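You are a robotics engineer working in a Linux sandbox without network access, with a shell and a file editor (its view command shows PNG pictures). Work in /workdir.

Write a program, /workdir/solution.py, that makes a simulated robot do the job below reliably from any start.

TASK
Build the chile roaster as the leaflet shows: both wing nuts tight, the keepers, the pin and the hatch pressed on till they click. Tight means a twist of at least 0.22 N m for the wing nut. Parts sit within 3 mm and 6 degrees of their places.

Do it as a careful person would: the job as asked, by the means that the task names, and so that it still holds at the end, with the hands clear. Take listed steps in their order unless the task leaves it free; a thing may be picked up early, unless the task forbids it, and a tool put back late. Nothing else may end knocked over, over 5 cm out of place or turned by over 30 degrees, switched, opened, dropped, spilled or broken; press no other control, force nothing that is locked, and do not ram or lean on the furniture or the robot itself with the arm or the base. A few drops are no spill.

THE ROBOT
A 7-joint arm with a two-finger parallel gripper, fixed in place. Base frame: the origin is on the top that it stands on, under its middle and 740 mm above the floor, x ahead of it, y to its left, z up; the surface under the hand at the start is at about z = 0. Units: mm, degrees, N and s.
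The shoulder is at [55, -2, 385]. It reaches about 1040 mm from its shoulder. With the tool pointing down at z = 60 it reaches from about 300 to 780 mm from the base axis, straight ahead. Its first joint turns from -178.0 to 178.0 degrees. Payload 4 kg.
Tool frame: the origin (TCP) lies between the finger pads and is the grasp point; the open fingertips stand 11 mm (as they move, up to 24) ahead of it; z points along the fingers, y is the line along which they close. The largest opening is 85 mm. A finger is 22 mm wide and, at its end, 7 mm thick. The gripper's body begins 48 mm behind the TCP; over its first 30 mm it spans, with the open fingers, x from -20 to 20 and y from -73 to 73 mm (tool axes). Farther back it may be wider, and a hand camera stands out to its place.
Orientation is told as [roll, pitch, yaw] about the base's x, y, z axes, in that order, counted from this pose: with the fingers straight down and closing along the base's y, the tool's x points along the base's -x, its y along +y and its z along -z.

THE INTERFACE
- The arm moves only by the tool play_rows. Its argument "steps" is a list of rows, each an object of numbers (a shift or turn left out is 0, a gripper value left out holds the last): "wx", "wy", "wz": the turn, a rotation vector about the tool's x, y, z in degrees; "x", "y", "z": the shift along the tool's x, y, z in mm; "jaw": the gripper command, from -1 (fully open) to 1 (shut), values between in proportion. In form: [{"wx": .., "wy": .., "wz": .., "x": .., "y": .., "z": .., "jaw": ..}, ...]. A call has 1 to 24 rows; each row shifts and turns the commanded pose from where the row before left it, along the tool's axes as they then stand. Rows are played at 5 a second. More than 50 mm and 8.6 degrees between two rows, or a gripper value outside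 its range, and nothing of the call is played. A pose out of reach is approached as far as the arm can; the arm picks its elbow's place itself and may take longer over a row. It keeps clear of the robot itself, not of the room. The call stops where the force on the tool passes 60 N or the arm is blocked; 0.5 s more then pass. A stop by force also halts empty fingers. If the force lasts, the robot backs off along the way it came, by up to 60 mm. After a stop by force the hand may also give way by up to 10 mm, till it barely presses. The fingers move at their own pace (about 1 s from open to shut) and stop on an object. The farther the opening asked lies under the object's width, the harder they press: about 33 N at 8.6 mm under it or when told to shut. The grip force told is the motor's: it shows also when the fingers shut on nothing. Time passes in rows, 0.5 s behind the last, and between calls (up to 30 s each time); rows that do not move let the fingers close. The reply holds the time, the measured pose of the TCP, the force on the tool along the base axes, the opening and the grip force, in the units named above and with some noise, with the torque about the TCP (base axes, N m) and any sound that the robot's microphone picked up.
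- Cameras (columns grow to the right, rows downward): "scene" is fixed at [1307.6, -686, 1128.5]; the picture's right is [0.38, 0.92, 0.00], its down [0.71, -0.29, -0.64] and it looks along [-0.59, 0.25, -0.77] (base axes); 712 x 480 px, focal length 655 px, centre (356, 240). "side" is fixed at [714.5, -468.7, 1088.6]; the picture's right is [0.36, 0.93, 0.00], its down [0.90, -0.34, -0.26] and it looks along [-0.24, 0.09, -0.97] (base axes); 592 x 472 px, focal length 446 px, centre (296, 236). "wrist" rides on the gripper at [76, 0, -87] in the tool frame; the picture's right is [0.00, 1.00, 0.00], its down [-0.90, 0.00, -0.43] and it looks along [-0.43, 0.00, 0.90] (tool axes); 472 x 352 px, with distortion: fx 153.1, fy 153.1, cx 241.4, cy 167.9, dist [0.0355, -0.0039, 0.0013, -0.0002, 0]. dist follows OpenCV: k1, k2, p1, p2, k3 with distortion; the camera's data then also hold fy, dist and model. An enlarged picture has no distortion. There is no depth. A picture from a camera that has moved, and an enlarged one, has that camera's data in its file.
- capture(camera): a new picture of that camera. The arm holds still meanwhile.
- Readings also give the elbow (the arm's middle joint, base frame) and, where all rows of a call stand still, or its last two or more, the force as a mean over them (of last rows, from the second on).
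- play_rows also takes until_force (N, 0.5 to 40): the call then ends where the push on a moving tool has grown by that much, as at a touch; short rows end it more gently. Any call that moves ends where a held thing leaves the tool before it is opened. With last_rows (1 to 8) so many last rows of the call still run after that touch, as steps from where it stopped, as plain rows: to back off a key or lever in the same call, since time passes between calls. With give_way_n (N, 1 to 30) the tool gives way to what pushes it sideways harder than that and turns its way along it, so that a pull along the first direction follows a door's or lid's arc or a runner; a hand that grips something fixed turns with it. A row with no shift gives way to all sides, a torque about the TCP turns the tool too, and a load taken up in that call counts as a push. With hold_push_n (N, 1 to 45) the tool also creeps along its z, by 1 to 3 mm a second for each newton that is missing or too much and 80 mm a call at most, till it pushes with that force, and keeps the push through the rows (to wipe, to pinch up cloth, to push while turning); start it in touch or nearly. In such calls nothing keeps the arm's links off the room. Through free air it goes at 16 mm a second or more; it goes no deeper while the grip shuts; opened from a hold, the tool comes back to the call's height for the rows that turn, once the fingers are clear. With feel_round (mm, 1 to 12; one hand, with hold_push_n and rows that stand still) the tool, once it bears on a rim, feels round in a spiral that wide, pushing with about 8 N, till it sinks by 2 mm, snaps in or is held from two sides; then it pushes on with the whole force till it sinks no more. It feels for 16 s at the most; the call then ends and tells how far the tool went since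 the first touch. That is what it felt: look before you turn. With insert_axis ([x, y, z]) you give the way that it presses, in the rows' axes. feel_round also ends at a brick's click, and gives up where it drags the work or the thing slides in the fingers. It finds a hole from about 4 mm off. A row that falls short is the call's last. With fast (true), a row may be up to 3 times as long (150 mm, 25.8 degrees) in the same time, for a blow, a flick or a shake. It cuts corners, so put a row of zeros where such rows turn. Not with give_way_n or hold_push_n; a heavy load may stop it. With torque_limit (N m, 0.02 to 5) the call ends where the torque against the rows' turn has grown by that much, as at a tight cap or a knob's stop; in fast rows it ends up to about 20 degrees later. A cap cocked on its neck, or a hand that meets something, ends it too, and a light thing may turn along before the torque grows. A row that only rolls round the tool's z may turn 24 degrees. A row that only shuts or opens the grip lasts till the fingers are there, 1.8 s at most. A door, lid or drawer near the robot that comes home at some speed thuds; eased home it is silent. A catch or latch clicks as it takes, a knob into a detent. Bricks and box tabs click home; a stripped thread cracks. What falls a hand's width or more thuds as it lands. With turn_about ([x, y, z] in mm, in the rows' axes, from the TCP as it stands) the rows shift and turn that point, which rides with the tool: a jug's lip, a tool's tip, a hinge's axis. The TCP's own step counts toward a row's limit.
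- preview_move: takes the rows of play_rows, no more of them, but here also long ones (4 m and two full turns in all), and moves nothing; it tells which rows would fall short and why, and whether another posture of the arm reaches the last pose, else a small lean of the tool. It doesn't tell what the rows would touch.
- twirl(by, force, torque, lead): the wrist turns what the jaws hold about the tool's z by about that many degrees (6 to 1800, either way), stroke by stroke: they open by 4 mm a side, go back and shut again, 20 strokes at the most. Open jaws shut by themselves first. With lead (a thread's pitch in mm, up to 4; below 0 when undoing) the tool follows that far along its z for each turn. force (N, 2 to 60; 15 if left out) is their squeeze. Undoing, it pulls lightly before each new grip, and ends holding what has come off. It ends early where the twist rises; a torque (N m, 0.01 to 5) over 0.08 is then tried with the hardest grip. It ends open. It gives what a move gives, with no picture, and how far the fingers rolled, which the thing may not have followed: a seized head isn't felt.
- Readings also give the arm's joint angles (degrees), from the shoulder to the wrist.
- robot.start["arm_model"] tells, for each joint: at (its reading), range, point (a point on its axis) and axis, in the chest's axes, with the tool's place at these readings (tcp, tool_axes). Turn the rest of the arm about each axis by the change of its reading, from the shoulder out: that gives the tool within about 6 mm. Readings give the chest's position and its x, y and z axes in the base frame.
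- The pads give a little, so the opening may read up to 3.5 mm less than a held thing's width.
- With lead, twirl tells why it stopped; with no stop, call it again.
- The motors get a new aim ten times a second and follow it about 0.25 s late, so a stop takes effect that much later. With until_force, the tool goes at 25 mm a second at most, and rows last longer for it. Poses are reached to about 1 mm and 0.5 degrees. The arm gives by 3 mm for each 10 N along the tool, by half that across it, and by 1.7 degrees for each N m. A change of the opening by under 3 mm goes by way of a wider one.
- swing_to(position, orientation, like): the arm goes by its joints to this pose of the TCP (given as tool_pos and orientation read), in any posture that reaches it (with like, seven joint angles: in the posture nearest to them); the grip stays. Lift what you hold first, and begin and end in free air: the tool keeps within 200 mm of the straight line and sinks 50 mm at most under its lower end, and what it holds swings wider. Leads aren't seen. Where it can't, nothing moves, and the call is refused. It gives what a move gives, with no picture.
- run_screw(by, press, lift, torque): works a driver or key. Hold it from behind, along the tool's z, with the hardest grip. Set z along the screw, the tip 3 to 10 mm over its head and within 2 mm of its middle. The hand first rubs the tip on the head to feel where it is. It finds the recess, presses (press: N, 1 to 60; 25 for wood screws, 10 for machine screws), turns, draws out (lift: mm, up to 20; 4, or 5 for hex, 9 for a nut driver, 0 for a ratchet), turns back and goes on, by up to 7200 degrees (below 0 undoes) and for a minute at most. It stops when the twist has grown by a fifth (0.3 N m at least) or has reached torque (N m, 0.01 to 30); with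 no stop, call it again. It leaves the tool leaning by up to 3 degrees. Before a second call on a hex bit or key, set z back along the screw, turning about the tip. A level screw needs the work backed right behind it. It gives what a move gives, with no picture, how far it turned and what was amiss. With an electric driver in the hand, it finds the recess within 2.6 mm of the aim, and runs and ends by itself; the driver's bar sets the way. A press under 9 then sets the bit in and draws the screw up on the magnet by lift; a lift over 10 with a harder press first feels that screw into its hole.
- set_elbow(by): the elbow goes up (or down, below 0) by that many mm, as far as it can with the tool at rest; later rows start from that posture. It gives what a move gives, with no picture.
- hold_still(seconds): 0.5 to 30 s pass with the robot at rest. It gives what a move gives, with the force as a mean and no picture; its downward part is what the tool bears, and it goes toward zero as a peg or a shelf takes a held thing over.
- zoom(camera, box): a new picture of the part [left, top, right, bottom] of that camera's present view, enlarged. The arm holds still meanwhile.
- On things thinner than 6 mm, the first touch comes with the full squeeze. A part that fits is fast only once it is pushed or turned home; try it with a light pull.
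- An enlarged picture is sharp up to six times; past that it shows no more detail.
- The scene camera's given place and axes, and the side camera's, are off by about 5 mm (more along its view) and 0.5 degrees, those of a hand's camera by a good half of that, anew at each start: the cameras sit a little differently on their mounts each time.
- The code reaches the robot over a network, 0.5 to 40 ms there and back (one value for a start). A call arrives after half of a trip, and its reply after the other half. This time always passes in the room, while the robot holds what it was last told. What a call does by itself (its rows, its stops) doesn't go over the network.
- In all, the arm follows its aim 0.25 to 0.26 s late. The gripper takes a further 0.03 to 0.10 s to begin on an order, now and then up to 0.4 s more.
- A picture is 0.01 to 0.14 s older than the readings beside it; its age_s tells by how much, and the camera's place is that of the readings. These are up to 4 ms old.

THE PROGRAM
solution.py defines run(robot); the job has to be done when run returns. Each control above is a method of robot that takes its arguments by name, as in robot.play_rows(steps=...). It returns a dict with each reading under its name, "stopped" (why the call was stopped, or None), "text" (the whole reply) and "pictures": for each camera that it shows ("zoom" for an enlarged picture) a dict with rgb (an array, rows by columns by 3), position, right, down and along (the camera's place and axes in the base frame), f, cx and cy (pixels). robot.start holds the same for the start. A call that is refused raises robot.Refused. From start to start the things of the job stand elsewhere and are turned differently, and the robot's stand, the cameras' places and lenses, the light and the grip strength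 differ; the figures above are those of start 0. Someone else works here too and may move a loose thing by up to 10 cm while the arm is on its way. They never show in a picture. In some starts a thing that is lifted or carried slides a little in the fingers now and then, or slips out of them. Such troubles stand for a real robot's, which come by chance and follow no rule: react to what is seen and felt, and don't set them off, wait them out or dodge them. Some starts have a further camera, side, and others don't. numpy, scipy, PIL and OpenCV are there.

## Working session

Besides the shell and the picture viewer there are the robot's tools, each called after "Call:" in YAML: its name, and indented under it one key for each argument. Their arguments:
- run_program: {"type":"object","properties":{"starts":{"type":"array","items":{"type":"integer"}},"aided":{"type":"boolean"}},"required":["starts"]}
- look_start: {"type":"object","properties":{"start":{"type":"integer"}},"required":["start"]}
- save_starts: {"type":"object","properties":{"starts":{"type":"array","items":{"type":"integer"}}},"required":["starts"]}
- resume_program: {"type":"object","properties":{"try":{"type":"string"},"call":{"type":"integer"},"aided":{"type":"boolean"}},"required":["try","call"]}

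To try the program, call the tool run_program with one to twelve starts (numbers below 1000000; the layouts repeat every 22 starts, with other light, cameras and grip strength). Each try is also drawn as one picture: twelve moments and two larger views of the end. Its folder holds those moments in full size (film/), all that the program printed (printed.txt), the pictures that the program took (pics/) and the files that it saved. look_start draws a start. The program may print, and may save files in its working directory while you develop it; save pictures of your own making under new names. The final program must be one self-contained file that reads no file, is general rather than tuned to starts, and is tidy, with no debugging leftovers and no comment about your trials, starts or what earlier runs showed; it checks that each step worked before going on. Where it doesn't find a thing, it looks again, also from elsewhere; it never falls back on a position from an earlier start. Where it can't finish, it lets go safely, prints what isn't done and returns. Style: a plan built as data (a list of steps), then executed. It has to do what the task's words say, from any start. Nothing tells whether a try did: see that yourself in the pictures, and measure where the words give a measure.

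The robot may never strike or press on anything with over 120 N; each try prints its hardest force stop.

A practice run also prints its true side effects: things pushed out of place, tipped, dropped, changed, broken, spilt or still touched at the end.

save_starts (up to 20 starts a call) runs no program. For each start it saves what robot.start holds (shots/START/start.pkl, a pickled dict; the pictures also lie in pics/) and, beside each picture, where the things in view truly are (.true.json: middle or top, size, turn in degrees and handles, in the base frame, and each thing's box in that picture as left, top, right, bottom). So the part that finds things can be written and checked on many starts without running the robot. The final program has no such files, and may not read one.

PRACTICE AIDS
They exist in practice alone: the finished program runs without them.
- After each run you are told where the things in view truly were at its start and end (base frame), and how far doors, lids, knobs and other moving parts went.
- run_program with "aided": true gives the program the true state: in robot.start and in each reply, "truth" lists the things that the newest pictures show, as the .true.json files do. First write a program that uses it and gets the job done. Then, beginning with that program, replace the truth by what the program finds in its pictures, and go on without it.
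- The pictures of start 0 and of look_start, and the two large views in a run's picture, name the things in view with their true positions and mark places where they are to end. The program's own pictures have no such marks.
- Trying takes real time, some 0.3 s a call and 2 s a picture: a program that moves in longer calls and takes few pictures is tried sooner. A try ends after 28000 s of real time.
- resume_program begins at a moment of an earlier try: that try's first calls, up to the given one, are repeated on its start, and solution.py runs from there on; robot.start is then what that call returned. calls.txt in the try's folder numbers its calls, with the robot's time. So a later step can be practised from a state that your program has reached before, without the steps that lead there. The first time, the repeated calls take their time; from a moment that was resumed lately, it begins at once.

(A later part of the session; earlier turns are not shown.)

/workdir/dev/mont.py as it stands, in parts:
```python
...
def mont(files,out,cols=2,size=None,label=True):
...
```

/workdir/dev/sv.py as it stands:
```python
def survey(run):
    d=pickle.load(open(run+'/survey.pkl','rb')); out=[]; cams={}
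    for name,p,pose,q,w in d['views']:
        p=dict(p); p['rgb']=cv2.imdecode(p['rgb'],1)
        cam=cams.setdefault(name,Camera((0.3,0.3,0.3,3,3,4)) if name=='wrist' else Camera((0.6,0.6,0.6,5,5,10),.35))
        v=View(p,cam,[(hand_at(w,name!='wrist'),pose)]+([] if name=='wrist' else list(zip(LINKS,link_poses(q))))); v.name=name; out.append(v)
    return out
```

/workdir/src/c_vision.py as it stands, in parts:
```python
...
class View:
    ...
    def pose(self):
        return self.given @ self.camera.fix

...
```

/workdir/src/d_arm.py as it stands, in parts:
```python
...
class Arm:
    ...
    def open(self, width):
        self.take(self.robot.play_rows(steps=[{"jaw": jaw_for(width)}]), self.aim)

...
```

```bash
cd /workdir; cat src/e_cell.py src/f_grips.py
```

```text
# ----------------------------------------------------------------------------
# The work cell: where things are, what is free, and how the hand gets about.
# ----------------------------------------------------------------------------


@dataclass(eq=False)
class Thing:
    kind: str
    pose: np.ndarray
    fitted: bool = False

    @property
    def shape(self):
        return SHAPES[self.kind]

    @property
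    def middle(self):
        return apply(self.pose, self.shape.middle)

    @property
    def corners(self):
        return apply(self.pose, self.shape.corners)


def lowest(shapes):
    return min(apply(pose, shape.corners)[:, 2].min() for shape, pose in shapes)


def hand_at(width, whole=True):
    return make_hand(int(np.clip(round(width), 0, 85)), whole)


class Cell:
    """held is the thing in the fingers and in_hand its pose in the tool frame."""

    def __init__(self, robot):
        self.robot, self.arm = robot, Arm(robot)
        self.things = [Thing("stand", np.eye(4))]
        self.held, self.in_hand, self.table = None, None, None

    def every(self, kind):
        return [thing for thing in self.things if thing.kind == kind]

    def one(self, kind):
        return self.every(kind)[0]

    def moving(self, tool):
        """The shapes that go along with the tool."""
        shapes = [(hand_at(self.arm.width), tool)]
        return shapes + [(self.held.shape, tool @ self.in_hand)] if self.held else shapes

    def room(self, shapes, within, skip=()):
        """How near these shapes come to anything on the table, if nearer than within."""
        things = [thing for thing in self.things if thing is not self.held and thing not in skip]
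        middles, radii = np.array([thing.middle for thing in things]), [thing.shape.radius for thing in things]
        for shape, pose in shapes:
            for i in np.flatnonzero(shape.distance(apply(inverse(pose), middles)) - radii < within):
                within = gap(shape, pose, things[i].shape, things[i].pose, within)
                if within <= 0:
                    return within
        return within

    def free_spots(self, thing, count=3):
        """Clear places on the table within easy reach, each with a cost."""
        grid = np.mgrid[-200:800:25, -700:700:25].reshape(2, -1).T
        grid = grid[(grid @ self.table[:, :2].T + self.table[:, 2]).max(1) < -10]
        points = np.c_[grid, np.full(len(grid), 12)]
        room = np.min([other.shape.distance(apply(inverse(other.pose), points)) for other in self.things if other is not thing], 0)
        room -= thing.shape.radius
        cost = np.where(room > 12, np.maximum(0, 70 - room) / 25 + ((norm(grid - SHOULDER[:2]) - 500) / 170) ** 2, np.inf)
        spots = []
        while len(spots) < count and cost.min() < np.inf:
            spots.append((cost.min(), grid[cost.argmin()]))
            cost[norm(grid - spots[-1][1]) < 120] = np.inf
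        return spots

    def arm_is_free(self, q):
        """Whether the forearm meets nothing and the elbow stays in front of the leaflet's back."""
        fore = link_poses(q)[1]
        for leaflet in self.every("leaflet"):
            elbow, shoulder = apply(inverse(leaflet.pose), [fore[:3, 3], SHOULDER])
            if elbow[1] > max(shoulder[1] + 60, 110):
                return False
        return lowest([(LINKS[1], fore)]) > 20 and self.room([(LINKS[1], fore)], 12) >= 12

    def can_reach(self, tool):
        q = posture(tool)
        return q is not None and self.arm_is_free(q)

    def line_is_free(self, start, goal):
        """Whether a straight move keeps clear; at its ends it may be as near to things as they are."""
        distance, angle = apart(start, goal)
        ends = [self.room(self.moving(end), 12) for end in (start, goal)]
        for t in np.linspace(0, 1, int(distance / 15 + angle / 8) + 3)[1:-1]:
            margin = min(12, ends[0] + 0.05 * t * distance, ends[1] + 0.05 * (1 - t) * distance) - 1
            shapes = self.moving(blend(start, goal, t))
            if self.room(shapes, 12) < margin or lowest(shapes) < -1:
                return False
        return True

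    def above(self, tool, level):
        """A pose within reach from which this one is a free straight move, with all over this level."""
        rise = max(0.0, level - lowest(self.moving(tool)))
        if rise == 0 and self.room(self.moving(tool), 22) >= 22:
            return tool
        outward = unit((tool[:3, 3] - SHOULDER) * (1, 1, 0))
        back = -tool[:3, 2] * (1, 1, 0)
        aside = np.cross(Z, outward)
        for offset in (0 * X, rise * back, 40 * outward, -40 * outward, 90 * outward, -90 * outward,
                       -60 * aside, 60 * aside, 90 * (outward - aside), -160 * outward, 160 * outward):
            top = shift(offset + rise * Z) @ tool
            if self.can_reach(top) and self.room(self.moving(top), 22) >= 22 and self.line_is_free(tool, top):
                return top
        return None

    def swing_is_free(self, path):
        for q in path:
            shapes = self.moving(link_poses(q)[2])
            if lowest(shapes) < 30 or self.room(shapes, 18) < 18 or not self.arm_is_free(q):
                return False
        return True

    def travel(self, goal, rest=2):
        """Takes the tool to the goal: straight if that is near and free, else up, across and down."""
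        arm = self.arm
        distance, angle = apart(arm.pose, goal)
        if distance < 170 and angle < 125 and abs(arm.joints[2]) < 40 and self.line_is_free(arm.pose, goal):
            path = [arm.joints] + [posture(blend(arm.pose, goal, t)) for t in (0.25, 0.5, 0.75, 1)]
            if all(q is not None for q in path) and np.abs(np.diff([roll(q) for q in path])).max() < 75:
                return arm.move(goal, rest=rest)
        for level in range(135 if distance > 150 else 55, 420, 40):
            here, there = self.above(arm.pose, level), self.above(goal, level)
            if here is None or there is None or posture(there) is None:
                continue
            first, last = posture(here), posture(there)
            if first is None or abs(first[6] - arm.joints[6]) > 90 or here is arm.pose:
                first = arm.joints
            if self.swing_is_free(np.linspace(first, last, int(np.abs(last - first).max() / 5) + 2)):
                break
        else:
            raise Setback("there is no free way for the arm")
        if here is not arm.pose:
            arm.move(here)
        first = arm.joints
        for q in np.linspace(first, last, int(abs(last[0] - first[0]) / 50) + 2)[1:]:
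            if not arm.swing(link_poses(q)[2], q):
                for step in np.linspace(first, q, int(np.abs(q - first).max() / 25) + 2)[1:]:
                    arm.move(link_poses(step)[2])
            first = q
        arm.move(goal, rest=rest)


# ----------------------------------------------------------------------------
# How parts rest and are gripped, and the search for grips that lead a part to its place.
# ----------------------------------------------------------------------------

STAND_OFF = 70.0     # the hand comes in along its fingers from this far
REGRIP_COST = 12.0


def resting(kind, down):
    """The pose over the origin of a part that lies on the face of its hull nearest to this direction."""
    shape = SHAPES[kind]
    faces = ConvexHull(shape.corners).equations[:, :3]
    down = faces[np.argmax(faces @ unit(np.array(down, float)))] if np.count_nonzero(down) > 1 else down
    pose = turn(unit(np.cross(down, -Z) + 1e-6 * X), angle_between(down, -Z)) @ shift(-shape.middle)
    return shift(0, 0, -lowest([(shape, pose)])) @ pose


def make_rests():
    """For each part, the firm poses that it may be put down in, and others that it may be found in."""
    faces = {
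        "upright": ([-Z, -X, (0, 0.97, 0.25), (0, -0.97, 0.25)], [(0.9, 0, 0.45)]),
        "nut": ([-Z], [(0.3, 0.95, 0.1), (-0.3, 0.95, 0.1), Y, Z]),
        "spreader": ([-Z, Z, Y], []),
        "drum": ([-Z, Z, *((0, s * 0.87, t * 0.5) for s in (-1, 1) for t in (-1, 1))], []),
        "keeper": ([-Z, Z, X], [Y]),
        "crank": ([(0.02, 1, -0.04), (0.02, -1, -0.04)], [-Z, -X]),
        "pin": ([X], [-Z, Z]),
        "hatch": ([-Z], [(0, 0.8, 0.6), (0.4, 0, 0.9)]),
        "base": ([-Z], []), "holder": ([-Z], []), "leaflet": ([-Z], []),
    }
    return [{kind: [resting(kind, down) for down in groups[i]] for kind, groups in faces.items()} for i in (0, 1)]


FIRM_RESTS, OTHER_RESTS = make_rests()


@dataclass(eq=False)
class Grip:
    """pose: the tool in the part's frame. Only a grip that is exact serves to fit the part."""
    pose: np.ndarray
    width: float
    spare: float
    cost: float
    exact: bool


def grips(centre, across, toward, width, depths, leans=range(-165, 181, 15), sides=(0,), spare=(22, 10), cost=0.0, exact=True):
    """Grips that close along across, with the fingertips each of the depths past the centre."""
    for sign, lean, side, (i, depth), (j, extra) in itertools.product((1, -1), leans, sides, enumerate(depths), enumerate(spare)):
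        pose = frame(sign * across, apply(turn(across, lean), toward), centre) @ shift(side, 0, depth - tip_reach(width))
        yield Grip(pose, width, min(extra, 85 - width), cost + 0.6 * i + 0.8 * j + abs(side) / 8, exact)


def round_grips(centre, axis, width, depths, **options):
    """The grips across a round piece, from all sides."""
    first = np.cross(axis, Y)
    return [grip for angle in range(0, 180, 30) for grip in grips(centre, apply(turn(axis, angle), first), -axis, width, depths, **options)]


def make_grips():
    edgewise = (0, -7, 7)
    return {
        "upright": [*grips((-33, 0, 85), X, -Z, 5.8, (14,), spare=(30, 14)),
                    *grips((-33, 0, 100), Y, -Z, 33.8, (10, 1), cost=2, exact=False),
                    *grips((6, 0, 2.4), Z, -X, 4.8, (12,), range(-60, 61, 15), exact=False),
                    *(grip for s in (-1, 1) for grip in grips((-2, s * 30, 2.4), Z, -s * Y, 4.8, (10,), range(-90, 91, 15), exact=False))],
        "nut": [*grips((0, 0, 8), Y, -Z, 14, (5, 1, -3), range(-60, 61, 15)),
                *grips((0, 0, 16), X, -Z, 35.6, (10, 4), sides=edgewise, cost=0.5)],
        "spreader": [grip for x in (0, -16, 16) for grip in grips((x, 0, 9), Y, -Z, 53.8, (6, 2, -2), cost=abs(x) / 30)]
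        + [grip for s in (-1, 1) for grip in grips((0, s * 16, 8), Z, -s * Y, 16, (6,), range(-60, 61, 15), exact=False)],
        "drum": [grip for s in (-1, 1) for grip in grips((s * 58.7, 0, 45.7), X, -Z, 12.6, (26, 16), range(-20, 21, 10), spare=(20, 10))]
        + [grip for s in (-1, 1) for grip in round_grips((s * 78, 0, 0), X, 15.8, (9,), leans=(-90, 90), cost=3, exact=False)],
        "keeper": [*grips((0, 0, 10), Y, -Z, 43.4, (7, 3), sides=edgewise),
                   *grips((0, 0, 10), X, -Z, 15.2, (7, 3), sides=edgewise, cost=0.5),
                   *grips((0, 0, 8.5), Z, X, 17, (5,), exact=False)],
        "crank": [*round_grips((10, 0, 0), X, 22.2, (8, 4), leans=(-90, -75, -60, -45, 45, 60, 75, 90)),
                  *round_grips((38, 0, -50), X, 18.4, (7, 3), leans=range(-105, 106, 15), cost=1),
                  *round_grips((54, 0, -50), X, 18.4, (10, 5), leans=range(-60, 61, 15), cost=1.5)],
        "pin": round_grips((0, 0, 31), Z, 13.8, (7, 3.5), sides=edgewise),
        "hatch": round_grips((0, 0, 22), Z, 20, (10, 6, 2), leans=range(-75, 76, 15))
        + [*grips((0, 0, 7), Y, -Z, 47.4, (5,), sides=(0, -20, 20), cost=2, exact=False)],
    }


GRIPS = make_grips()


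@dataclass(eq=False)
class Station:
    """A part's place in its host's frame, the direction that it comes in along, and how far it goes in."""
    host: Thing
    place: np.ndarray
    along: np.ndarray = field(default_factory=lambda: -Z)
    stroke: float = 25.0
    cost: float = 0.0

    @property
    def pose(self):
        return self.host.pose @ self.place

    @property
    def way(self):
        return self.host.pose[:3, :3] @ self.along


def awkwardness(cell, thing, station, grip):
    """How tight or strained it is to hold the thing at the station with this grip; None if it can't be."""
    tool = station.pose @ grip.pose
    shut, opened = hand_at(grip.width + 1), hand_at(grip.width + grip.spare)
    if lowest([(shut, tool), (opened, tool)]) < 1.4:
        return None
    back, lifted = tool @ shift(0, 0, -STAND_OFF), shift(-station.way * (station.stroke + 15)) @ tool
    postures = [posture(pose) for pose in (tool, back, lifted)]
    if any(q is None or abs(q[6] - postures[0][6]) > 70 for q in postures):
        return None
    if grip.width != 12.6 and gap(shut, grip.pose, thing.shape, np.eye(4), 1) < -0.2:
        return None
    shapes = [(opened, tool + t * (back - tool)) for t in (0, 0.25, 0.5, 1)] + [(shut, tool + t * (lifted - tool)) for t in (0, 0.5, 1)]
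    room = cell.room(shapes, 10, [thing])
    if room < 1.5 or not all(cell.arm_is_free(q) for q in postures[:2]):
        return None
    q = postures[0]
    return (10 - room) ** 2 / 25 + max(0, abs(q[6]) - 135) / 25 + max(0, 28 - q[3]) / 20 + abs(q[2]) / 50


def find_route(cell, thing, start, stops, goals):
    """The easiest way from start to one of the goals: its cost, its first grip and the station that this leads to.

    The search runs over grips and stations in turn; what a link really costs is worked out when its turn comes.
    """
    family = GRIPS[thing.kind]
    fingers, own = np.array([grip.pose[:3, 2] for grip in family]), np.array([grip.cost for grip in family])
    order, queue, done = itertools.count(), [], set()

    @functools.cache
    def leaning(station):
        lean = np.degrees(np.arccos(np.clip(-fingers @ station.pose[2, :3], -1, 1)))
        return np.where(lean < (92 if station in goals else 66), (lean / 32) ** 2 + station.cost, np.inf)

    def links(node, cost):
        """The links that lead on from a station or a grip's number, the most promising first."""
        if isinstance(node, Station):
            costs = cost + leaning(node) + own
            for i in np.argsort(costs + to_goal):
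                yield costs[i] + to_goal[i], costs[i], i, node, i
        else:
            for group, extra in ((goals * family[node].exact, 0), (stops, REGRIP_COST)):
                for station in sorted(group, key=lambda station: leaning(station)[node]):
                    if leaning(station)[node] < np.inf:
                        yield (cost + extra + leaning(station)[node],) * 2 + (station, station, node)

    def offer(source, path):
        link = next(source, None)
        if link is not None and link[0] < 4 * REGRIP_COST:
            heapq.heappush(queue, (link[0], next(order), *link[1:], path, source))

    to_goal = np.min([leaning(goal) for goal in goals], 0) + [0 if grip.exact else np.inf for grip in family]
    to_goal = np.minimum(to_goal, REGRIP_COST)
    offer(links(start, 0.0), ())
    done.add(start)
    best = (np.inf,)
    for tries in itertools.count():
        if not queue or queue[0][0] > best[0] - tries / 120:
            break
        total, _, cost, node, station, i, path, source = heapq.heappop(queue)
        if source is not None:
            offer(source, path)
            extra = None if node in done else awkwardness(cell, thing, station, family[i])
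            if extra is not None and node in goals:
                best = min(best, (cost + extra, next(order), family[path[0]], (*path, node)[1]))
            elif extra is not None:
                heapq.heappush(queue, (total + extra, next(order), cost + extra, node, station, i, path, None))
        elif node not in done:
            done.add(node)
            offer(links(node, cost), (*path, node))
    if best[0] == np.inf:
        raise Setback(f"no grip leads the {thing.kind} to its place")
    return best[0], *best[2:]
```

```bash
cd /workdir; cat src/g_eyes.py src/h_skills.py
```

```text
# ----------------------------------------------------------------------------
# Looking: enlarged pictures of things, and their poses from these.
# ----------------------------------------------------------------------------

ON_TABLE = (0.3, 0.3, 8, 6, 6, 0.2)
IN_FINGERS = (3, 8, 3, 1.2, 0.6, 3)
PLAY = {"upright": (0.1, 0.1, 0.4, 0.3, 0.3, 0.1), "drum": (10, 0.1, 0.2, 1.0, 0.5, 0.2)}


class Eyes:
    def __init__(self, cell):
        self.cell, self.arm = cell, cell.arm
        pictures = cell.robot.start["pictures"]
        self.cameras = {name: Camera((0.3, 0.3, 0.3, 3, 3, 4)) if name == "wrist" else Camera((0.6, 0.6, 0.6, 5, 5, 10), 0.35)
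                        for name in pictures}
        self.whole = {name: View(pictures[name], self.cameras[name]) for name in pictures}
        self.mount = inverse(self.arm.pose) @ self.whole["wrist"].given
        self.fixed = [name for name in pictures if name != "wrist"]

    def prospect(self, name, tool=None):
        """The whole view that a camera would have, with what of the robot stands in it."""
        view, tool = self.whole[name], self.arm.pose if tool is None else tool
        view.blockers = [(hand_at(self.arm.width, name != "wrist"), tool)]
        if name == "wrist":
            view.given = tool @ self.mount
        else:
            view.blockers += self.arm.links()
        return view

    def zoom(self, name, points, margin=8.0):
        """An enlarged picture that holds these points and a margin of so many mm."""
        whole = self.prospect(name)
        pixels, depth = whole.project(points)
        low, high = np.clip([pixels.min(0), pixels.max(0)], 0, whole.size)
        share = np.clip(((high - low + 2 * margin * whole.f / np.median(depth)) / whole.size).max(), 1 / 6, 1)
        size = share * whole.size
        corner = np.clip((low + high - size) / 2, 0, whole.size - size)
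        reply = self.cell.robot.zoom(camera=name, box=np.r_[corner, corner + size].round().astype(int).tolist())
        return View(reply["pictures"]["zoom"], self.cameras[name], whole.blockers)

    def mosaic(self, name, corner=(0, 0), count=3):
        """A threefold enlarged picture of count by count thirds of the view, from this corner on."""
        whole = self.prospect(name)
        third = whole.size // 3
        picture = {"rgb": np.zeros((*3 * count * third[::-1], 3), np.uint8), "f": 3 * whole.f}
        picture["cx"], picture["cy"] = centre = 3 * (whole.centre + 0.5 - corner)
        for tile in itertools.product(range(count), repeat=2):
            low = corner + third * tile
            part = self.cell.robot.zoom(camera=name, box=np.r_[low, low + third].tolist())["pictures"]["zoom"]
            scale, (u, v), (w, h) = picture["f"] / part["f"], 3 * third * tile, 3 * third
            to = np.c_[scale * np.eye(2), centre - 0.5 - (u, v) - scale * (np.array([part["cx"], part["cy"]]) - 0.5)]
            picture["rgb"][v:v + h, u:u + w] = cv2.warpAffine(part["rgb"], to, (int(w), int(h)), borderMode=cv2.BORDER_REPLICATE)
        self.last = {**part, **picture}
        return View({**part, **picture}, self.cameras[name], whole.blockers)

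    def scenery(self, *but):
        return [(thing.shape, thing.pose) for thing in self.cell.things if thing not in but]

    def share_seen(self, name, thing, tool=None):
        """How much of the thing's outline the camera has in plain sight."""
        view = self.prospect(name, tool)
        points = apply(thing.pose, thing.shape.cloud[::4])
        return np.mean(view.contains(view.project(points)[0]) & view.unblocked(points, self.scenery(thing)))

    def viewpoint(self, thing, distance, lean=0, roll=None):
        """The handiest pose from which the hand's camera sees the thing from this distance."""
        options = []
        outward = unit((thing.middle - SHOULDER) * (1, 1, 0))
        for tilt, spin in itertools.product((0, 20, 40, 55, -20), range(-150, 151, 30) if roll is None else [roll]):
            tool = turn(np.cross(outward, Z), tilt + lean) @ frame(np.cross(outward, Z), -Z) @ turn(Z, spin)
            tool = placed(tool, thing.middle - apply(tool, apply(self.mount, (0, -0.12 * distance, distance))))
            q = posture(tool)
            if q is not None:
                steep = angle_between(apply(tool, self.mount[:3, 3]) - thing.middle, Z)
                options.append((np.abs(q - self.arm.joints).max() / 60 + (steep / 35) ** 2, tool))
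        for _, tool in sorted(options, key=lambda option: option[0]):
            shapes = self.cell.moving(tool)
            if lowest(shapes) > 40 and self.cell.room(shapes, 25) >= 25 and self.cell.can_reach(tool):
                if self.share_seen("wrist", thing, tool) > 0.6:
                    return tool
        return None

    def refit(self, thing, views, doubt=ON_TABLE, axes=np.eye(3), reach=8.0):
        body = Body(thing.shape, thing.pose, doubt, axes)
        fit([body], views, self.scenery(thing), reach=reach)
        trace(thing.kind, [body], views, [thing.pose])
        return body

    def calibrate(self):
        """Corrects all cameras by views of the base from several sides."""
        base, views = self.cell.one("base"), []
        rolls = (-110, 0, 110) if self.arm.joints[6] < 0 else (110, 0, -110)
        for roll, distance in zip(rolls, (300, 260, 300)):
            tool = self.viewpoint(base, distance, roll=-roll)
            if tool is not None:
                self.cell.travel(tool)
                views.append(self.zoom("wrist", base.corners, 15))
        body = Body(base.shape, base.pose, (0.02, 0.02, 3, 8, 8, 0.05))
        fit([body], views, self.scenery(base), [self.cameras["wrist"]], 12)
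        trace("calibrate", [body], views, [base.pose])
        base.pose = body.pose
        for name in self.fixed:
            self.align(name, [base], [self.zoom(name, base.corners, 25)], 16)

    def align(self, name, things, views, reach):
        """Corrects a fixed camera by things whose places are known."""
        bodies = [Body(thing.shape, thing.pose, (1e-3,) * 6) for thing in things]
        fit(bodies, views, self.scenery(*things), [self.cameras[name]], reach)
        trace("align " + name, bodies, views, [thing.pose for thing in things])

    def close_ups(self, thing, margin):
        """Pictures of the thing from each fixed camera that sees it well, and last from the hand."""
        names = [name for name in self.fixed if self.share_seen(name, thing) > 0.25]
        return [self.zoom(name, thing.corners, margin) for name in [*names, "wrist"]]

    def build_body(self, *but):
        """The base with all that is fitted on it, as one body."""
        base = self.cell.one("base")
        riders = [(thing.shape, inverse(base.pose) @ thing.pose) for thing in self.cell.things
                  if thing.fitted and thing not in (base, *but)]
        return Body(base.shape, base.pose, (0.01, 0.01, 1, 4, 4, 0.01), riders=riders)

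    def move_build(self, pose):
        change = pose @ inverse(self.cell.one("base").pose)
        for thing in self.cell.things:
            if thing.fitted:
                thing.pose = change @ thing.pose

    def refit_build(self, views, *but):
        """Finds the base again; returns how well it lies on the pictures."""
        body = self.build_body(*but)
        fit([body], views, self.scenery(*(thing for thing in self.cell.things if thing.fitted and thing not in but)), reach=6)
        trace("build", [body], views, [self.cell.one("base").pose])
        if body.support > 0.45:
            self.move_build(body.pose)
        return body.support

    def confirm(self, thing):
        """Finds the thing again from where the hand is."""
        body = self.refit(thing, [self.zoom("wrist", thing.corners)])
        if body.support < 0.5:
            raise Setback(f"the {thing.kind} isn't where it was")
        thing.pose = body.pose

    def sight(self, host):
        """Finds the thing in the fingers, and what it goes on, in the same pictures."""
        cell, thing = self.cell, self.cell.held
        views = self.close_ups(thing, 25)
        if host.fitted:
            self.refit_build(views[-1:], *cell.every("drum"))
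            build = self.build_body(*cell.every("drum"))
            build.doubt = (1e-3,) * 6
            fit([build], views[:-1], self.scenery(*(t for t in cell.things if t.fitted and t.kind != "drum")), [view.camera for view in views[:-1]], 3)
            if host.kind in PLAY:
                host.pose = self.refit(host, views, PLAY[host.kind], host.pose[:3, :3], 4).pose
        body = self.refit(thing, views, IN_FINGERS, self.arm.pose[:3, :3], 6)
        thing.pose, cell.in_hand = body.pose, inverse(self.arm.pose) @ body.pose

    def inspect(self, thing):
        views = self.close_ups(thing, 25)
        self.refit_build(views[-1:], thing, *self.cell.every("drum"))
        body = self.refit(thing, views, (10 if thing.kind == "drum" else 2, 2, 2, 2, 2, 2), thing.pose[:3, :3], 5)
        if thing.kind == "drum":
            thing.pose = self.refit(thing, views, PLAY["drum"], thing.pose[:3, :3], 4).pose

    def come_to_see(self, thing):
        """Moves the hand, by a little if that will do, to where its camera sees the thing from near."""
        cell, here = self.cell, self.arm.pose
        over = thing.corners[:, 2].max() - lowest(cell.moving(here))
        options = []
        for x, y, z in itertools.product((0, -35, 35, -70), (0, -30, 30), (14, 45)):
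            move = (over + z) * Z + (here[:3, :2] @ (x, y)) * (1, 1, 0)
            if norm(here[:2, 3] + move[:2] - thing.middle[:2]) < 110:
                options.append((norm(move) / 400 - self.share_seen("wrist", thing, shift(move) @ here), shift(move) @ here))
        for cost, tool in sorted(options, key=lambda option: option[0]):
            if cost < -0.45 and cell.can_reach(tool) and cell.room(cell.moving(tool), 4) >= 4 and cell.line_is_free(here, tool):
                return self.arm.move(tool, rest=2)
        for distance in (180, 230, 300):
            tool = self.viewpoint(thing, distance)
            if tool is not None:
                return cell.travel(tool)
        raise Setback(f"there is no place from which to see the {thing.kind}")


# ----------------------------------------------------------------------------
# Fetching a part and fitting it.
# ----------------------------------------------------------------------------

STIFFNESS = 3.3      # N per mm along the tool


class Fitter:
    """parts holds what is fitted so far, by name."""

    def __init__(self, robot):
        self.cell = Cell(robot)
        self.arm, self.eyes = self.cell.arm, Eyes(self.cell)
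        self.grip, self.parts = None, {}

    def carry_on(self):
        self.cell.held.pose = self.arm.pose @ self.cell.in_hand

    def holds(self):
        return self.arm.width > max(1.0, self.grip.width - 5)

    def pick(self, thing, start, grip):
        cell, arm, eyes = self.cell, self.arm, self.eyes
        arm.open(grip.width + grip.spare)
        cell.travel(thing.pose @ grip.pose @ shift(0, 0, -STAND_OFF))
        eyes.confirm(thing)
        tool = thing.pose @ grip.pose
        arm.move(tool @ shift(0, 0, 12 - STAND_OFF))
        arm.move(tool, 5, rest=1, until_force=6)
        arm.shut()
        note("gripped", arm.width, grip.width, (inverse(tool) @ arm.pose)[:3, 3], arm.force)
        self.grip = grip
        if not self.holds() or arm.width > grip.width + 3:
            raise Setback(f"the fingers missed the {thing.kind}")
        cell.held = thing
        cell.in_hand = shift(0, -(inverse(arm.pose) @ tool)[1, 3], 0) @ inverse(arm.pose) @ thing.pose
        arm.move(shift(-start.way * (start.stroke + 15)) @ arm.aim, 10, rest=3)
        note("lifted", arm.width, arm.force, arm.torque)

    def stops(self, thing):
        """Stations on the table where the thing may be put down to be gripped anew."""
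        table = self.cell.one("stand")
        return [Station(table, shift(*spot, 0) @ turn(Z, yaw) @ rest, stroke=10, cost=cost)
                for cost, spot in self.cell.free_spots(thing) for rest in FIRM_RESTS[thing.kind] for yaw in range(0, 360, 45)]

    def fetch(self, kind, goals):
        """Takes the handiest loose part of this kind, with a grip that suits one of the goals; returns that goal."""
        cell = self.cell
        loose = [thing for thing in cell.every(kind) if not thing.fitted]
        for _ in range(4):
            routes = []
            for thing in loose:
                start = Station(cell.one("stand"), thing.pose)
                with contextlib.suppress(Setback):
                    routes.append((*find_route(cell, thing, start, self.stops(thing), goals), thing, start))
            if not routes:
                break
            cost, grip, station, thing, start = min(routes, key=lambda route: route[0])
            note("route", kind, cost, "lean", angle_between((thing.pose @ grip.pose)[:3, 2], -Z), angle_between((station.pose @ grip.pose)[:3, 2], -Z), grip.width, grip.spare, station in goals)
            self.pick(thing, start, grip)
            if station in goals:
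                return station
            self.put_down(station)
            loose = [thing]
        raise Setback(f"no grip leads the {kind} to its place")

    def tool_for(self, station, short=0.0):
        return shift(-station.way * short) @ station.pose @ inverse(self.cell.in_hand)

    def offset(self, station):
        """How far the held thing is short of the station, and beside the way there."""
        self.carry_on()
        miss = self.cell.held.pose[:3, 3] - station.pose[:3, 3]
        return -miss @ station.way, miss - station.way * (miss @ station.way)

    def bring(self, station):
        """Takes the held thing to just short of where it goes in, by what the cameras see of both."""
        arm = self.arm
        self.cell.travel(self.tool_for(station, station.stroke + 12))
        self.carry_on()
        self.eyes.sight(station.host)
        arm.move(self.tool_for(station, station.stroke + 6), 5, rest=1)
        note("over", self.offset(station))
        for _ in range(2):
            arm.move(shift(station.way * 2 - 0.7 * self.offset(station)[1]) @ arm.aim, 5, rest=1)
            note("over", self.offset(station))

    def push(self, station, force, past=2.0):
        """Moves the held thing in until it meets this force; returns how far short it still is."""
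        way = self.offset(station)[0] + past + force / STIFFNESS
        self.arm.line(shift(station.way * way) @ self.arm.aim, 2.5, until_force=force)
        note("pushed", force, self.offset(station), self.arm.force, self.arm.torque, self.arm.width, self.arm.stopped, self.arm.sounds)
        return self.offset(station)[0]

    def ease(self, way):
        """Backs off until the hand bears on nothing."""
        arm = self.arm
        for _ in range(3):
            arm.follow([arm.aim], rest=2)
            load = (arm.idle - arm.force) @ way
            if load < 2.5:
                break
            arm.follow([shift(-way * load / STIFFNESS) @ arm.aim], rest=1)
        arm.aim = arm.pose

    def let_go(self):
        self.carry_on()
        self.arm.open(self.grip.width + self.grip.spare)
        self.cell.held = None
        self.arm.move(self.arm.pose @ shift(0, 0, -STAND_OFF), 15, rest=2)

    def put_down(self, station):
        thing = self.cell.held
        self.bring(station)
        self.push(station, 2.5, 6)
        self.ease(station.way)
        self.let_go()
        thing.pose = placed(thing.pose, (*thing.pose[:2, 3], station.pose[2, 3]))
        self.eyes.confirm(thing)

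    def insert(self, station, click):
        arm = self.arm
        for _ in range(3):
            self.bring(station)
            arm.idle, arm.sounds = arm.force, []
            short = self.push(station, 4)
            if short > 3.5:
                arm.press(station.way, 9, feel_round=3)
                short = self.offset(station)[0]
                note("felt", self.offset(station), arm.force, arm.stopped, arm.sounds)
            if short <= 3.5:
                for force in (10, 20, 30) * click:
                    if not arm.sounds:
                        self.push(station, force, 3)
                return self.ease(station.way)
            self.ease(station.way)
            arm.move(shift(-station.way * (station.stroke + 10 - self.offset(station)[0])) @ arm.aim, 5)
        raise Setback(f"the {self.cell.held.kind} doesn't go in")

    def mount(self, step):
        host = self.parts[step.host]
        goals = [Station(host, step.place @ turn(Z, angle), step.along, step.stroke) for angle in step.twins]
        station = self.fetch(step.kind, goals)
        thing = self.cell.held
        self.insert(station, step.click)
        self.let_go()
        thing.pose, thing.fitted, self.parts[step.name] = station.pose, True, thing
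        self.eyes.inspect(thing)
```

```bash
cd /workdir; cat src/i_nut.py src/j_plan.py dev/core.py dev/hooks.py dev/sv.py dev/viz.py dev/truth.py dev/ed.py dev/mont.py dev/t_route.py solution.py
```

```text
# ----------------------------------------------------------------------------
# Wing nuts. The upright leaves no room to twirl the hand, so the nut goes down
# by short strokes, each with the hold that suits the way its wings stand.
# ----------------------------------------------------------------------------

PITCH, THREAD = 1.0, 6.0
SNUG, TIGHT = 0.13, 0.32     # N m
HUB_LAG = 23.0               # the wings trail a hold on the hub by this angle
LIFT = 21.0


@dataclass(eq=False)
class Hold:
    """pose: the tool in the nut's frame. gain: how far shutting the fingers turns the nut."""
    pose: np.ndarray
    opening: float
    cost: float
    gain: float = 0.0
    strong: bool = True

    def at(self, angle):
        """The tool over the seat. The weak hold on one wing leans out as it nears the upright."""
        lean = 0 if self.strong else np.clip(abs(angle) - 52, 0, 42)
        return turn(Z, angle) @ turn_about((14, 0, 17.5), Y, lean) @ self.pose


def make_holds():
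    holds = []
    for side in (0, 180):
        def tips(lag, out, up, lean, width, tilt=0):
            pose = turn(Z, -lag) @ shift(out, 0, up) @ turn_about(4 * Z, X, tilt) @ turn(Y, lean)
            return pose @ turn(Z, side) @ DOWN @ shift(0, 0, -tip_reach(width))

        holds.append(Hold(tips(0, 19.8, 11, 0, 3), 13, 0, strong=False))
        for (lean, out, up), tilt in itertools.product(((0, 6.5, 3), (8, 6.5, 3.7), (15, 6, 4.8), (22, 5, 6), (30, 3, 7.4)), (0, -7, 7)):
            holds.append(Hold(tips(18, out, up + abs(tilt) / 10, lean, 14, tilt), 24, lean / 2 + abs(tilt)))
        for lean, (lag, opening) in itertools.product((0, 8, 15, 22), ((86, 43), (77, 43), (66, 42), (54, 39), (40, 33))):
            gain = (lag - HUB_LAG) * (lag < 80)
            holds.append(Hold(tips(lag, 0, 4.5 + lean / 10, lean, 14), opening, lean / 2 + max(0, lag - 66), gain))
    return holds


HOLDS = make_holds()


class NutJob:
    """Runs down and tightens one nut. place is its seat in the base's frame."""

    def __init__(self, fitter, nut, place):
        self.cell, self.arm, self.eyes = fitter.cell, fitter.arm, fitter.eyes
        self.nut, self.place = nut, place
        self.roll_at = functools.cache(self.roll_at)

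    @property
    def seat(self):
        return self.cell.one("base").pose @ self.place

    def angle(self, pose):
        """How far this pose is turned about the stud."""
        pose = inverse(self.seat) @ pose
        return np.degrees(np.arctan2(-pose[0, 1], pose[1, 1]))

    def look(self):
        """Finds the build and the way the wings stand."""
        eyes, nut = self.eyes, self.nut
        eyes.come_to_see(nut)
        views = [eyes.zoom("wrist", apply(self.seat, box((-30, 22), (-36, 36), (0, 25))), 0)]
        eyes.refit_build(views, nut)
        height, angle, bodies = (inverse(self.seat) @ nut.pose)[2, 3], self.angle(nut.pose), []
        for extra in range(0, 180, 15):
            bodies.append(Body(nut.shape, self.seat @ shift(0, 0, height) @ turn(Z, angle + extra), (0.1, 0.1, 10, 0.4, 0.4, 0.5)))
            fit(bodies[-1:], views, eyes.scenery(nut), reach=3)
            if bodies[-1].support > 0.85:
                break
        body = max(bodies, key=lambda body: body.support)
        trace("nut", [body], views, [nut.pose])
        if body.support < 0.6:
            raise Setback("the nut isn't seen on its stud")
        nut.pose = self.seat @ shift(0, 0, height) @ turn(Z, self.angle(body.pose))

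    def roll_at(self, hold, angle):
        """The hand's roll with this hold on the nut at this angle; None if there is no room."""
        tool = self.seat @ hold.at(angle)
        opened = hand_at(hold.opening)
        if self.cell.can_reach(tool) and self.cell.can_reach(shift(0, 0, LIFT + 6) @ tool):
            if self.cell.room([(opened, tool), (opened, shift(0, 0, LIFT) @ tool)], 1.5, [self.nut]) >= 1.5:
                return roll(posture(tool))
        return None

    def best_stroke(self, holds):
        """The hold that turns the nut farthest, with the angles where its stroke starts and ends."""
        options = []
        for hold, start in itertools.product(holds, wrap(self.angle(self.nut.pose) + np.array([0, 180]))):
            end = first = 4 * int(np.ceil(start / 4 - 0.35))
            if self.roll_at(hold, first) is None:
                continue
            while self.roll_at(hold, end - 4) is not None and abs(self.roll_at(hold, end - 4) - self.roll_at(hold, end)) < 60:
                end -= 4
            if start - end > 5:
                detour = abs(self.roll_at(hold, first) - roll(self.arm.joints)) / 12
                options.append((start - end + hold.gain - hold.cost - detour, hold, start, end))
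        if not options:
            raise Setback("there is no room to turn the nut")
        return max(options, key=lambda option: option[0])[1:]

    def twist(self):
        return (self.arm.torque + np.cross(self.arm.pose[:3, 3] - self.seat[:3, 3], self.arm.force) / 1000)[2]

    def stroke(self, hold, start, end):
        """Turns the nut until it is tight or the stroke ends; returns the twists felt once it was snug."""
        arm, nut = self.arm, self.nut
        level = self.seat @ shift(0, 0, max(0, (inverse(self.seat) @ nut.pose)[2, 3]))

        def arc(first, last, stride, up=0.0):
            return thinned([shift(0, 0, up) @ level @ hold.at(a) for a in np.linspace(first, last, 90)], stride)

        if abs(arm.width - hold.opening) > 3:
            arm.open(hold.opening)
        self.cell.travel(shift(0, 0, LIFT) @ level @ hold.at(start), rest=1)
        angle, twists = start, []
        if arm.line(level @ hold.at(start), 5, until_force=6):
            widths = [*np.arange(hold.opening - 5, 6, -5), 0, 0]
            shutting = [level @ hold.at(start - 0.2 * i) for i in range(1, len(widths) + 1)]
            arm.follow(shutting + arc(start - 0.2 * len(widths), end, 8.2), widths=widths, torque_limit=SNUG)
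            angle = start + wrap(self.angle(arm.pose) - self.angle(level @ hold.at(start)))
            note("stroke", HOLDS.index(hold), start, end, "to", angle, "w", arm.width, arm.force, "q3", arm.joints[2], arm.stopped and arm.stopped[:50])
            if "torque" in (arm.stopped or ""):
                twists = [SNUG]
            while twists and hold.strong and arm.width > 11 and angle - 3 >= end and not self.is_tight(twists):
                angle -= 3
                arm.follow([level @ hold.at(angle)], rest=2)
                twists.append(self.twist())
                note("  ", angle, twists[-1], arm.width, arm.force)
            turned = start - angle + hold.gain * np.clip((36 - arm.width) / 21, 0, 1) ** 0.5
            nut.pose = level @ shift(0, 0, -turned / 360 * PITCH) @ turn(Z, start - turned)
            self.total += turned
            arm.open(min(hold.opening, arm.width + 10))
        else:
            note("landed", arm.force)
        square = start - ((self.angle(level @ hold.at(start)) + 90) % 180 - 90)
        back = np.clip(square if hold.strong else 0, angle, start)
        arm.follow(arc(angle, angle, 8, LIFT / 2) + arc(angle, angle, 8, LIFT) * 2 + arc(angle, back, 16, LIFT), fast=True)
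        return twists

    @staticmethod
    def is_tight(twists):
        return len(twists) > 3 and np.mean(twists[-3:]) >= TIGHT

    def run(self):
        snug, seen, self.total = False, False, 0
        for count in range(70):
            if snug or not seen:
                self.look()
                note("nut at", self.angle(self.nut.pose), (inverse(self.seat) @ self.nut.pose)[2, 3], "total", self.total)
            hold, start, end = self.best_stroke([hold for hold in HOLDS if hold.strong or not snug])
            twists = self.stroke(hold, start, end)
            if self.is_tight(twists):
                return
            snug, seen = bool(twists) and np.mean(twists[-3:]) >= SNUG, not hold.strong
        raise Setback("the nut doesn't get tight")


# ----------------------------------------------------------------------------
# The plan, in the leaflet's order. Left and right are as the leaflet shows them.
# ----------------------------------------------------------------------------


@dataclass(eq=False)
class Fit:
    """Puts a part at its place in the host's frame. twins: turns about its z that fit alike."""
    name: str
    kind: str
    host: str
    place: np.ndarray
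    stroke: float
    twins: tuple = (0,)
    along: np.ndarray = field(default_factory=lambda: -Z)
    click: bool = False

    def do(self, fitter):
        fitter.mount(self)


@dataclass(eq=False)
class Tighten:
    name: str
    nut: str
    host: str

    def do(self, fitter):
        NutJob(fitter, fitter.parts[self.nut], fitter.parts[self.host]).run()


ON_FOOT = shift(0, 0, FOOT_TOP - PLATE_TOP + THREAD) @ turn(Z, 10)
ON_FORK = shift(FORK_X - STUD_X, 0, KEEPER_Z - PLATE_TOP)
PLAN = [
    Fit("left upright", "upright", "base", turn(Z, 180) @ shift(STUD_X, 0, PLATE_TOP), 18),
    Fit("right upright", "upright", "base", shift(STUD_X, 0, PLATE_TOP), 18),
    Fit("left wing nut", "nut", "left upright", ON_FOOT, 8, (0, 180)),
    Tighten("tightening the left wing nut", "left wing nut", "left upright"),
    Fit("right wing nut", "nut", "right upright", ON_FOOT, 8, (0, 180)),
    Tighten("tightening the right wing nut", "right wing nut", "right upright"),
    Fit("flame spreader", "spreader", "base", shift(0, 0, PLATE_TOP), 12, (0, 180)),
    Fit("drum", "drum", "base", shift(0, 0, AXLE_Z), 25),
    Fit("left keeper", "keeper", "left upright", ON_FORK, 12, (0, 180), click=True),
    Fit("right keeper", "keeper", "right upright", ON_FORK, 12, (0, 180), click=True),
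    Fit("crank", "crank", "drum", shift(HUB_X, 0, 0), 35, along=-X),
    Fit("linch pin", "pin", "drum", shift(HOLE_X, 0, -9.9), 15, range(0, 360, 30), click=True),
    Fit("hatch", "hatch", "drum", shift(0, 0, 38.9), 8, (0, 180), click=True),
]
import os; os.environ['OMP_NUM_THREADS']='1'; os.environ['OPENBLAS_NUM_THREADS']='1'
import glob,pickle,sys,time
sys.path.insert(0,'/workdir/dev')
for _f in sorted(glob.glob('/workdir/src/*.py')): exec(compile(open(_f).read(),_f,'exec'))
exec(open('/workdir/dev/viz.py').read())
np.set_printoptions(precision=1,suppress=True,linewidth=170)
exec(open('/workdir/dev/hooks.py').read())
import json,re
_N=[0]; _F=[None]
def note(*a):
    f=_F[0]; t=f.arm.reply['time'] if f else 0
    def r(x):
        if isinstance(x,(float,np.floating)): return f'{x:.2f}'.rstrip('0').rstrip('.')
        if isinstance(x,np.ndarray): return '['+' '.join(r(float(v)) for v in x.ravel())+']'
        if isinstance(x,(tuple,list)): return '('+' '.join(r(v) for v in x)+')'
        return str(x)[:110]
    print(f'{t:.0f}',*[r(x) for x in a],flush=True)
def trace(tag,bodies,views,before):
    _N[0]+=1
    if _F[0] is None: return
    for b,p in zip(bodies,before):
        note(f'fit{_N[0]}',tag,'d',b.axes.T@(apply(b.pose,b.shape.middle)-apply(p,b.shape.middle)),'r',b.axes.T@rotvec(b.pose@inverse(p)),'sup',b.support,b.samples)
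    ims=[overlay(v,[p for b in bodies for p in b.parts]) for v in views]
    if ims: mont(ims,f'fit{_N[0]:03d}.jpg',len(ims),(472,352),False)
KIND={'roaster base':'base','roaster upright':'upright','flame spreader':'spreader','mesh drum':'drum','crank':'crank','wing nut':'nut','axle keeper':'keeper','drum hatch':'hatch','linch pin':'pin','crank holder':'holder','chile roaster leaflet':'leaflet'}
def true_things(T):
    out=[]
    for t in T:
        k=KIND[t['name']]; c=np.array(t['centre'],float); R=turn(Z,t['yaw']); sh=SHAPES[k]
        if k=='leaflet': P=placed(R,(c[0],c[1],0))@shift(0,-96,0)
        elif k=='pin' and t['tilt']>170: P=placed(R@turn(X,180),(c[0],c[1],37.2))
        elif k=='pin' and t['tilt']>20: P=shift(c)@R@turn(X,t['tilt'])@shift(0,0,-18.6)
        elif k=='crank' and t['tilt']>20: P=shift(c)@R@turn(X,t['tilt'])@shift(-sh.middle)
        elif k=='crank': P=shift(c)@R@shift(-sh.middle)
        else: P=placed(R,(c[0],c[1],0))@shift(-sh.middle[0],0,-sh.low[2] if k!='base' else 0)
        out.append(Thing(k,P))
    return out
def seed(f,robot):
    """things from the saved truth of the layout whose base is nearest"""
    from truth import truth
    tp=np.array(robot.start['tool_pos'])
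    s=min(range(20),key=lambda s:norm(np.array(pickle.load(open(f'/workdir/shots/{s}/start.pkl','rb'))['tool_pos'])-tp))
    T=truth(s)
    if not any('leaflet' in t['name'] for t in T): T+= [LEAF[s]] if s in LEAF else []
    f.cell.things+=true_things(T); f.layout=s
    b=f.cell.one('base'); b.fitted=True
    if f.cell.every('leaflet') and f.cell.one('leaflet').pose[:3,0]@b.pose[:3,0]<0: b.pose=b.pose@turn(Z,180)
    f.parts['base']=b; f.cell.table=ConvexHull(np.vstack([t.middle[:2] for t in f.cell.things])).equations
    note('layout',s,sorted(t.kind for t in f.cell.things))
LEAF={}
def save(f,tag):
    robot=f.cell.robot; f.cell.robot=f.arm.robot=None
    import types
    pickle.dump(dict(things=[(t.kind,t.pose,t.fitted) for t in f.cell.things],held=f.cell.things.index(f.cell.held) if f.cell.held else None,in_hand=f.cell.in_hand,
        grip=None if f.grip is None else vars(f.grip),fix={k:c.fix for k,c in f.eyes.cameras.items()},mount=f.eyes.mount,start=f.first,aim=f.arm.aim,tag=tag,layout=f.layout,
        pos=f.arm.reply['tool_pos'],extra=getattr(f,'extra',None),table=f.cell.table,parts={k:f.cell.things.index(t) for k,t in f.parts.items()}),open(f"ck_{f.arm.reply['time']:.1f}.pkl",'wb'))
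    f.cell.robot=f.arm.robot=robot; note('CHECKPOINT',tag,f.arm.reply['time'])
def begin(robot):
    st=robot.start
    if st['time']==0:
        f=Fitter(robot); _F[0]=f; f.first=st; f.tag=None; return f
    c=[pickle.load(open(p,'rb')) for p in sorted(glob.glob(f"/workdir/runs/*/ck_*.pkl")) if abs(float(p.split('ck_')[1][:-4])-st['time'])<8]
    d=min(c[::-1],key=lambda d:round(norm(np.array(d['pos'])-st['tool_pos'])))
    robot.start=d['start']; f=Fitter(robot); _F[0]=f; f.first=d['start']; f.arm.take(st,d['aim'])
    f.cell.things=[Thing(*t) for t in d['things']]; f.cell.held=None if d['held'] is None else f.cell.things[d['held']]; f.cell.in_hand=d['in_hand']
    f.grip=d['grip'] and Grip(**d['grip']); f.layout=d['layout']; f.tag=d['tag']; f.extra=d['extra']
    for k,x in d['fix'].items(): f.eyes.cameras[k].fix=x
    f.parts={k:f.cell.things[i] for k,i in d.get('parts',{}).items()}; f.cell.table=d.get('table')
    note('RESUMED',d['tag']); return f
def survey(run):
    d=pickle.load(open(run+'/survey.pkl','rb')); out=[]; cams={}
    for name,p,pose,q,w in d['views']:
        p=dict(p); p['rgb']=cv2.imdecode(p['rgb'],1)
        cam=cams.setdefault(name,Camera((0.3,0.3,0.3,3,3,4)) if name=='wrist' else Camera((0.6,0.6,0.6,5,5,10),.35))
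        v=View(p,cam,[(hand_at(w,name!='wrist'),pose)]+([] if name=='wrist' else list(zip(LINKS,link_poses(q))))); v.name=name; out.append(v)
    return out
import sys; sys.path.insert(0,'/workdir/dev')
from mont import mont
def overlay(view,items,scale=1,others=(),crop=None):
    im=cv2.resize(view.rgb,None,fx=scale,fy=scale,interpolation=cv2.INTER_CUBIC)
    allp=[]
    for k,(shape,pose) in enumerate(items):
        P,D,rim=view.outline(shape,pose,[o for j,o in enumerate(items) if j!=k]+list(others),most=3000)
        if not len(P): continue
        px=(view.project(apply(pose,P))[0]+.5)*scale-.5; allp.append(px)
        for u,r in zip(px,rim): cv2.circle(im,tuple(np.round(u*16).astype(int)),12,(0,255,0) if r else (0,255,255),-1,cv2.LINE_AA,4)
    return im
import json,glob,pickle,numpy as np
def truth(s):
    out=[]
    for f in sorted(glob.glob(f'/workdir/shots/{s}/pics/*.true.json')):
        for t in json.load(open(f))['things']:
            if not any(o['name']==t['name'] and np.allclose(o['centre'],t['centre'],atol=2) for o in out): out.append(t)
    return out
def sub(path, a, b):
    path='/workdir/'+path
    s=open(path).read(); assert a in s,(path,a); open(path,'w').write(s.replace(a,b,1))
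def cut(path, a, b, new):
    """replace from marker a up to (not including) marker b; b=None: to the end"""
    path='/workdir/'+path
    s=open(path).read(); i=s.index(a); j=len(s) if b is None else s.index(b,i+1); open(path,'w').write(s[:i]+new+s[j:])
import sys
from PIL import Image, ImageDraw
def mont(files,out,cols=2,size=None,label=True):
    ims=[Image.open(f).convert('RGB') if isinstance(f,str) else Image.fromarray(f) for f in files]
    w,h=size or ims[0].size
    rows=(len(ims)+cols-1)//cols
    M=Image.new('RGB',(w*cols,h*rows))
    for i,im in enumerate(ims):
        s=min(w/im.size[0],h/im.size[1])
        im=im.resize((int(im.size[0]*s),int(im.size[1]*s)),Image.LANCZOS) if s!=1 else im
        if label:
            ImageDraw.Draw(im).text((3,3),files[i].replace('runs/','').replace('/pics','')[-34:] if isinstance(files[i],str) else str(i),fill=(255,0,255))
        M.paste(im,((i%cols)*w,(i//cols)*h))
    M.save(out)
if __name__=='__main__':
    out,cols,w,h=sys.argv[1:5]
    mont(sys.argv[5:],out,int(cols),(int(w),int(h)))
exec(open('/workdir/dev/t_wing.py').read().split("if __name__")[0])
for s in map(int,sys.argv[1:]) if sys.argv[1:] else range(20):
    r=R0(); r.start=pickle.load(open(f'/workdir/shots/{s}/start.pkl','rb')); f=Fitter(r); _n=note; note=lambda *a:0; seed(f,r); note=_n; c=f.cell; out=[]; t0=time.time()
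    for st in PLAN:
        if not isinstance(st,Fit): continue
        goals=[Station(f.parts[st.host],st.place@turn(Z,a),st.along,st.stroke) for a in st.twins]; R=[]; t1=time.time()
        loose=[t for t in c.every(st.kind) if not t.fitted]
        for t in loose:
            try: R.append((*find_route(c,t,Station(c.one('stand'),t.pose),f.stops(t),goals),t))
            except Setback: pass
        if not loose: out.append(st.kind+':?'); t=Thing(st.kind,np.eye(4)); c.things.append(t)
        elif not R: out.append(st.kind+':NONE'); t=loose[0]
        else:
            cost,g,sta,t=min(R,key=lambda r:r[0])
            out.append(f"{st.kind[:4]}:{cost:.0f}/{angle_between((t.pose@g.pose)[:3,2],-Z):.0f}/{angle_between((sta.pose@g.pose)[:3,2],-Z):.0f}{'' if sta in goals else 'R'}")
        if time.time()-t1>3: out[-1]+=f'({time.time()-t1:.0f}s)'
        t.pose=goals[0].pose; t.fitted=True; f.parts[st.name]=t
    print(s,*out,f'{time.time()-t0:.0f}s',flush=True)
exec(open('/workdir/dev/core.py').read())
def run(robot):
    f=begin(robot); cell,arm,eyes=f.cell,f.arm,f.eyes
    seed(f,robot); out=[]
    def keep(name):
        p=dict(eyes.last); p['rgb']=cv2.imencode('.png',p['rgb'])[1]; out.append((name,p,arm.pose,arm.joints,arm.width))
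    for n in eyes.fixed: eyes.mosaic(n); keep(n)
    base=cell.one('base')
    arm.move(placed(arm.pose,(*arm.pose[:2,3],max(arm.pose[2,3],340))))
    for x in (-320,0,320):
        p=apply(base.pose,(x,0,0))-SHOULDER*(1,1,0); r=norm(p); p=p*np.clip(r,330,650)/r+SHOULDER*(1,1,0)+340*Z
        o=[placed(base.pose@turn(Z,a)@DOWN,p) for a in (0,180)]; o=[t for t in o if posture(t) is not None]
        if not o: continue
        try: cell.travel(min(o,key=lambda t:abs(posture(t)[6])))
        except Setback as e: note(e); continue
        eyes.mosaic('wrist',(84,0),2); keep('wrist')
    pickle.dump(dict(views=out,layout=f.layout),open('survey.pkl','wb'))
```

```bash
cd /workdir; cat > /tmp/v.py <<'E'
exec(open('/workdir/dev/core.py').read()); exec(open('/workdir/dev/sv.py').read())
vs=survey('runs/032_start26')
for v in vs: print(v.name,v.size,v.f,v.pose[:3,3])
mont([v.rgb for v in vs],'/tmp/m.jpg',2,(1000,700),False)
E
python /tmp/v.py; ls runs | tail -30; free -m; nproc
```

```text
scene [2133 1440] 1911.0 [1214.7  686.9  761.3]
side [1773 1413] 1510.5 [ 545.   489.4 1136.5]
wrist [942 702] 459.29999999999995 [706.1 313.1 426.5]
wrist [942 702] 459.29999999999995 [555.8 406.8 426.9]
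wrist [942 702] 459.29999999999995 [235.8 406.5 426.7]
013_start8
014_start1
015_start1
016_start1
017_start1
018_start1
019_start1
020_start1
021_start1
022_start1
023_start1
024_start1
025_start1
026_start1
027_start1
028_start1
029_start18
029_start6
030_start18
031_start18
032_start22
032_start23
032_start24
032_start25
032_start26
032_start27
032_start28
032_start29
032_start30
032_start31
               total        used        free      shared  buff/cache   available
Mem:            3987         383        3377          13         448        3603
Swap:              0           0           0
2
```

View /tmp/m.jpg

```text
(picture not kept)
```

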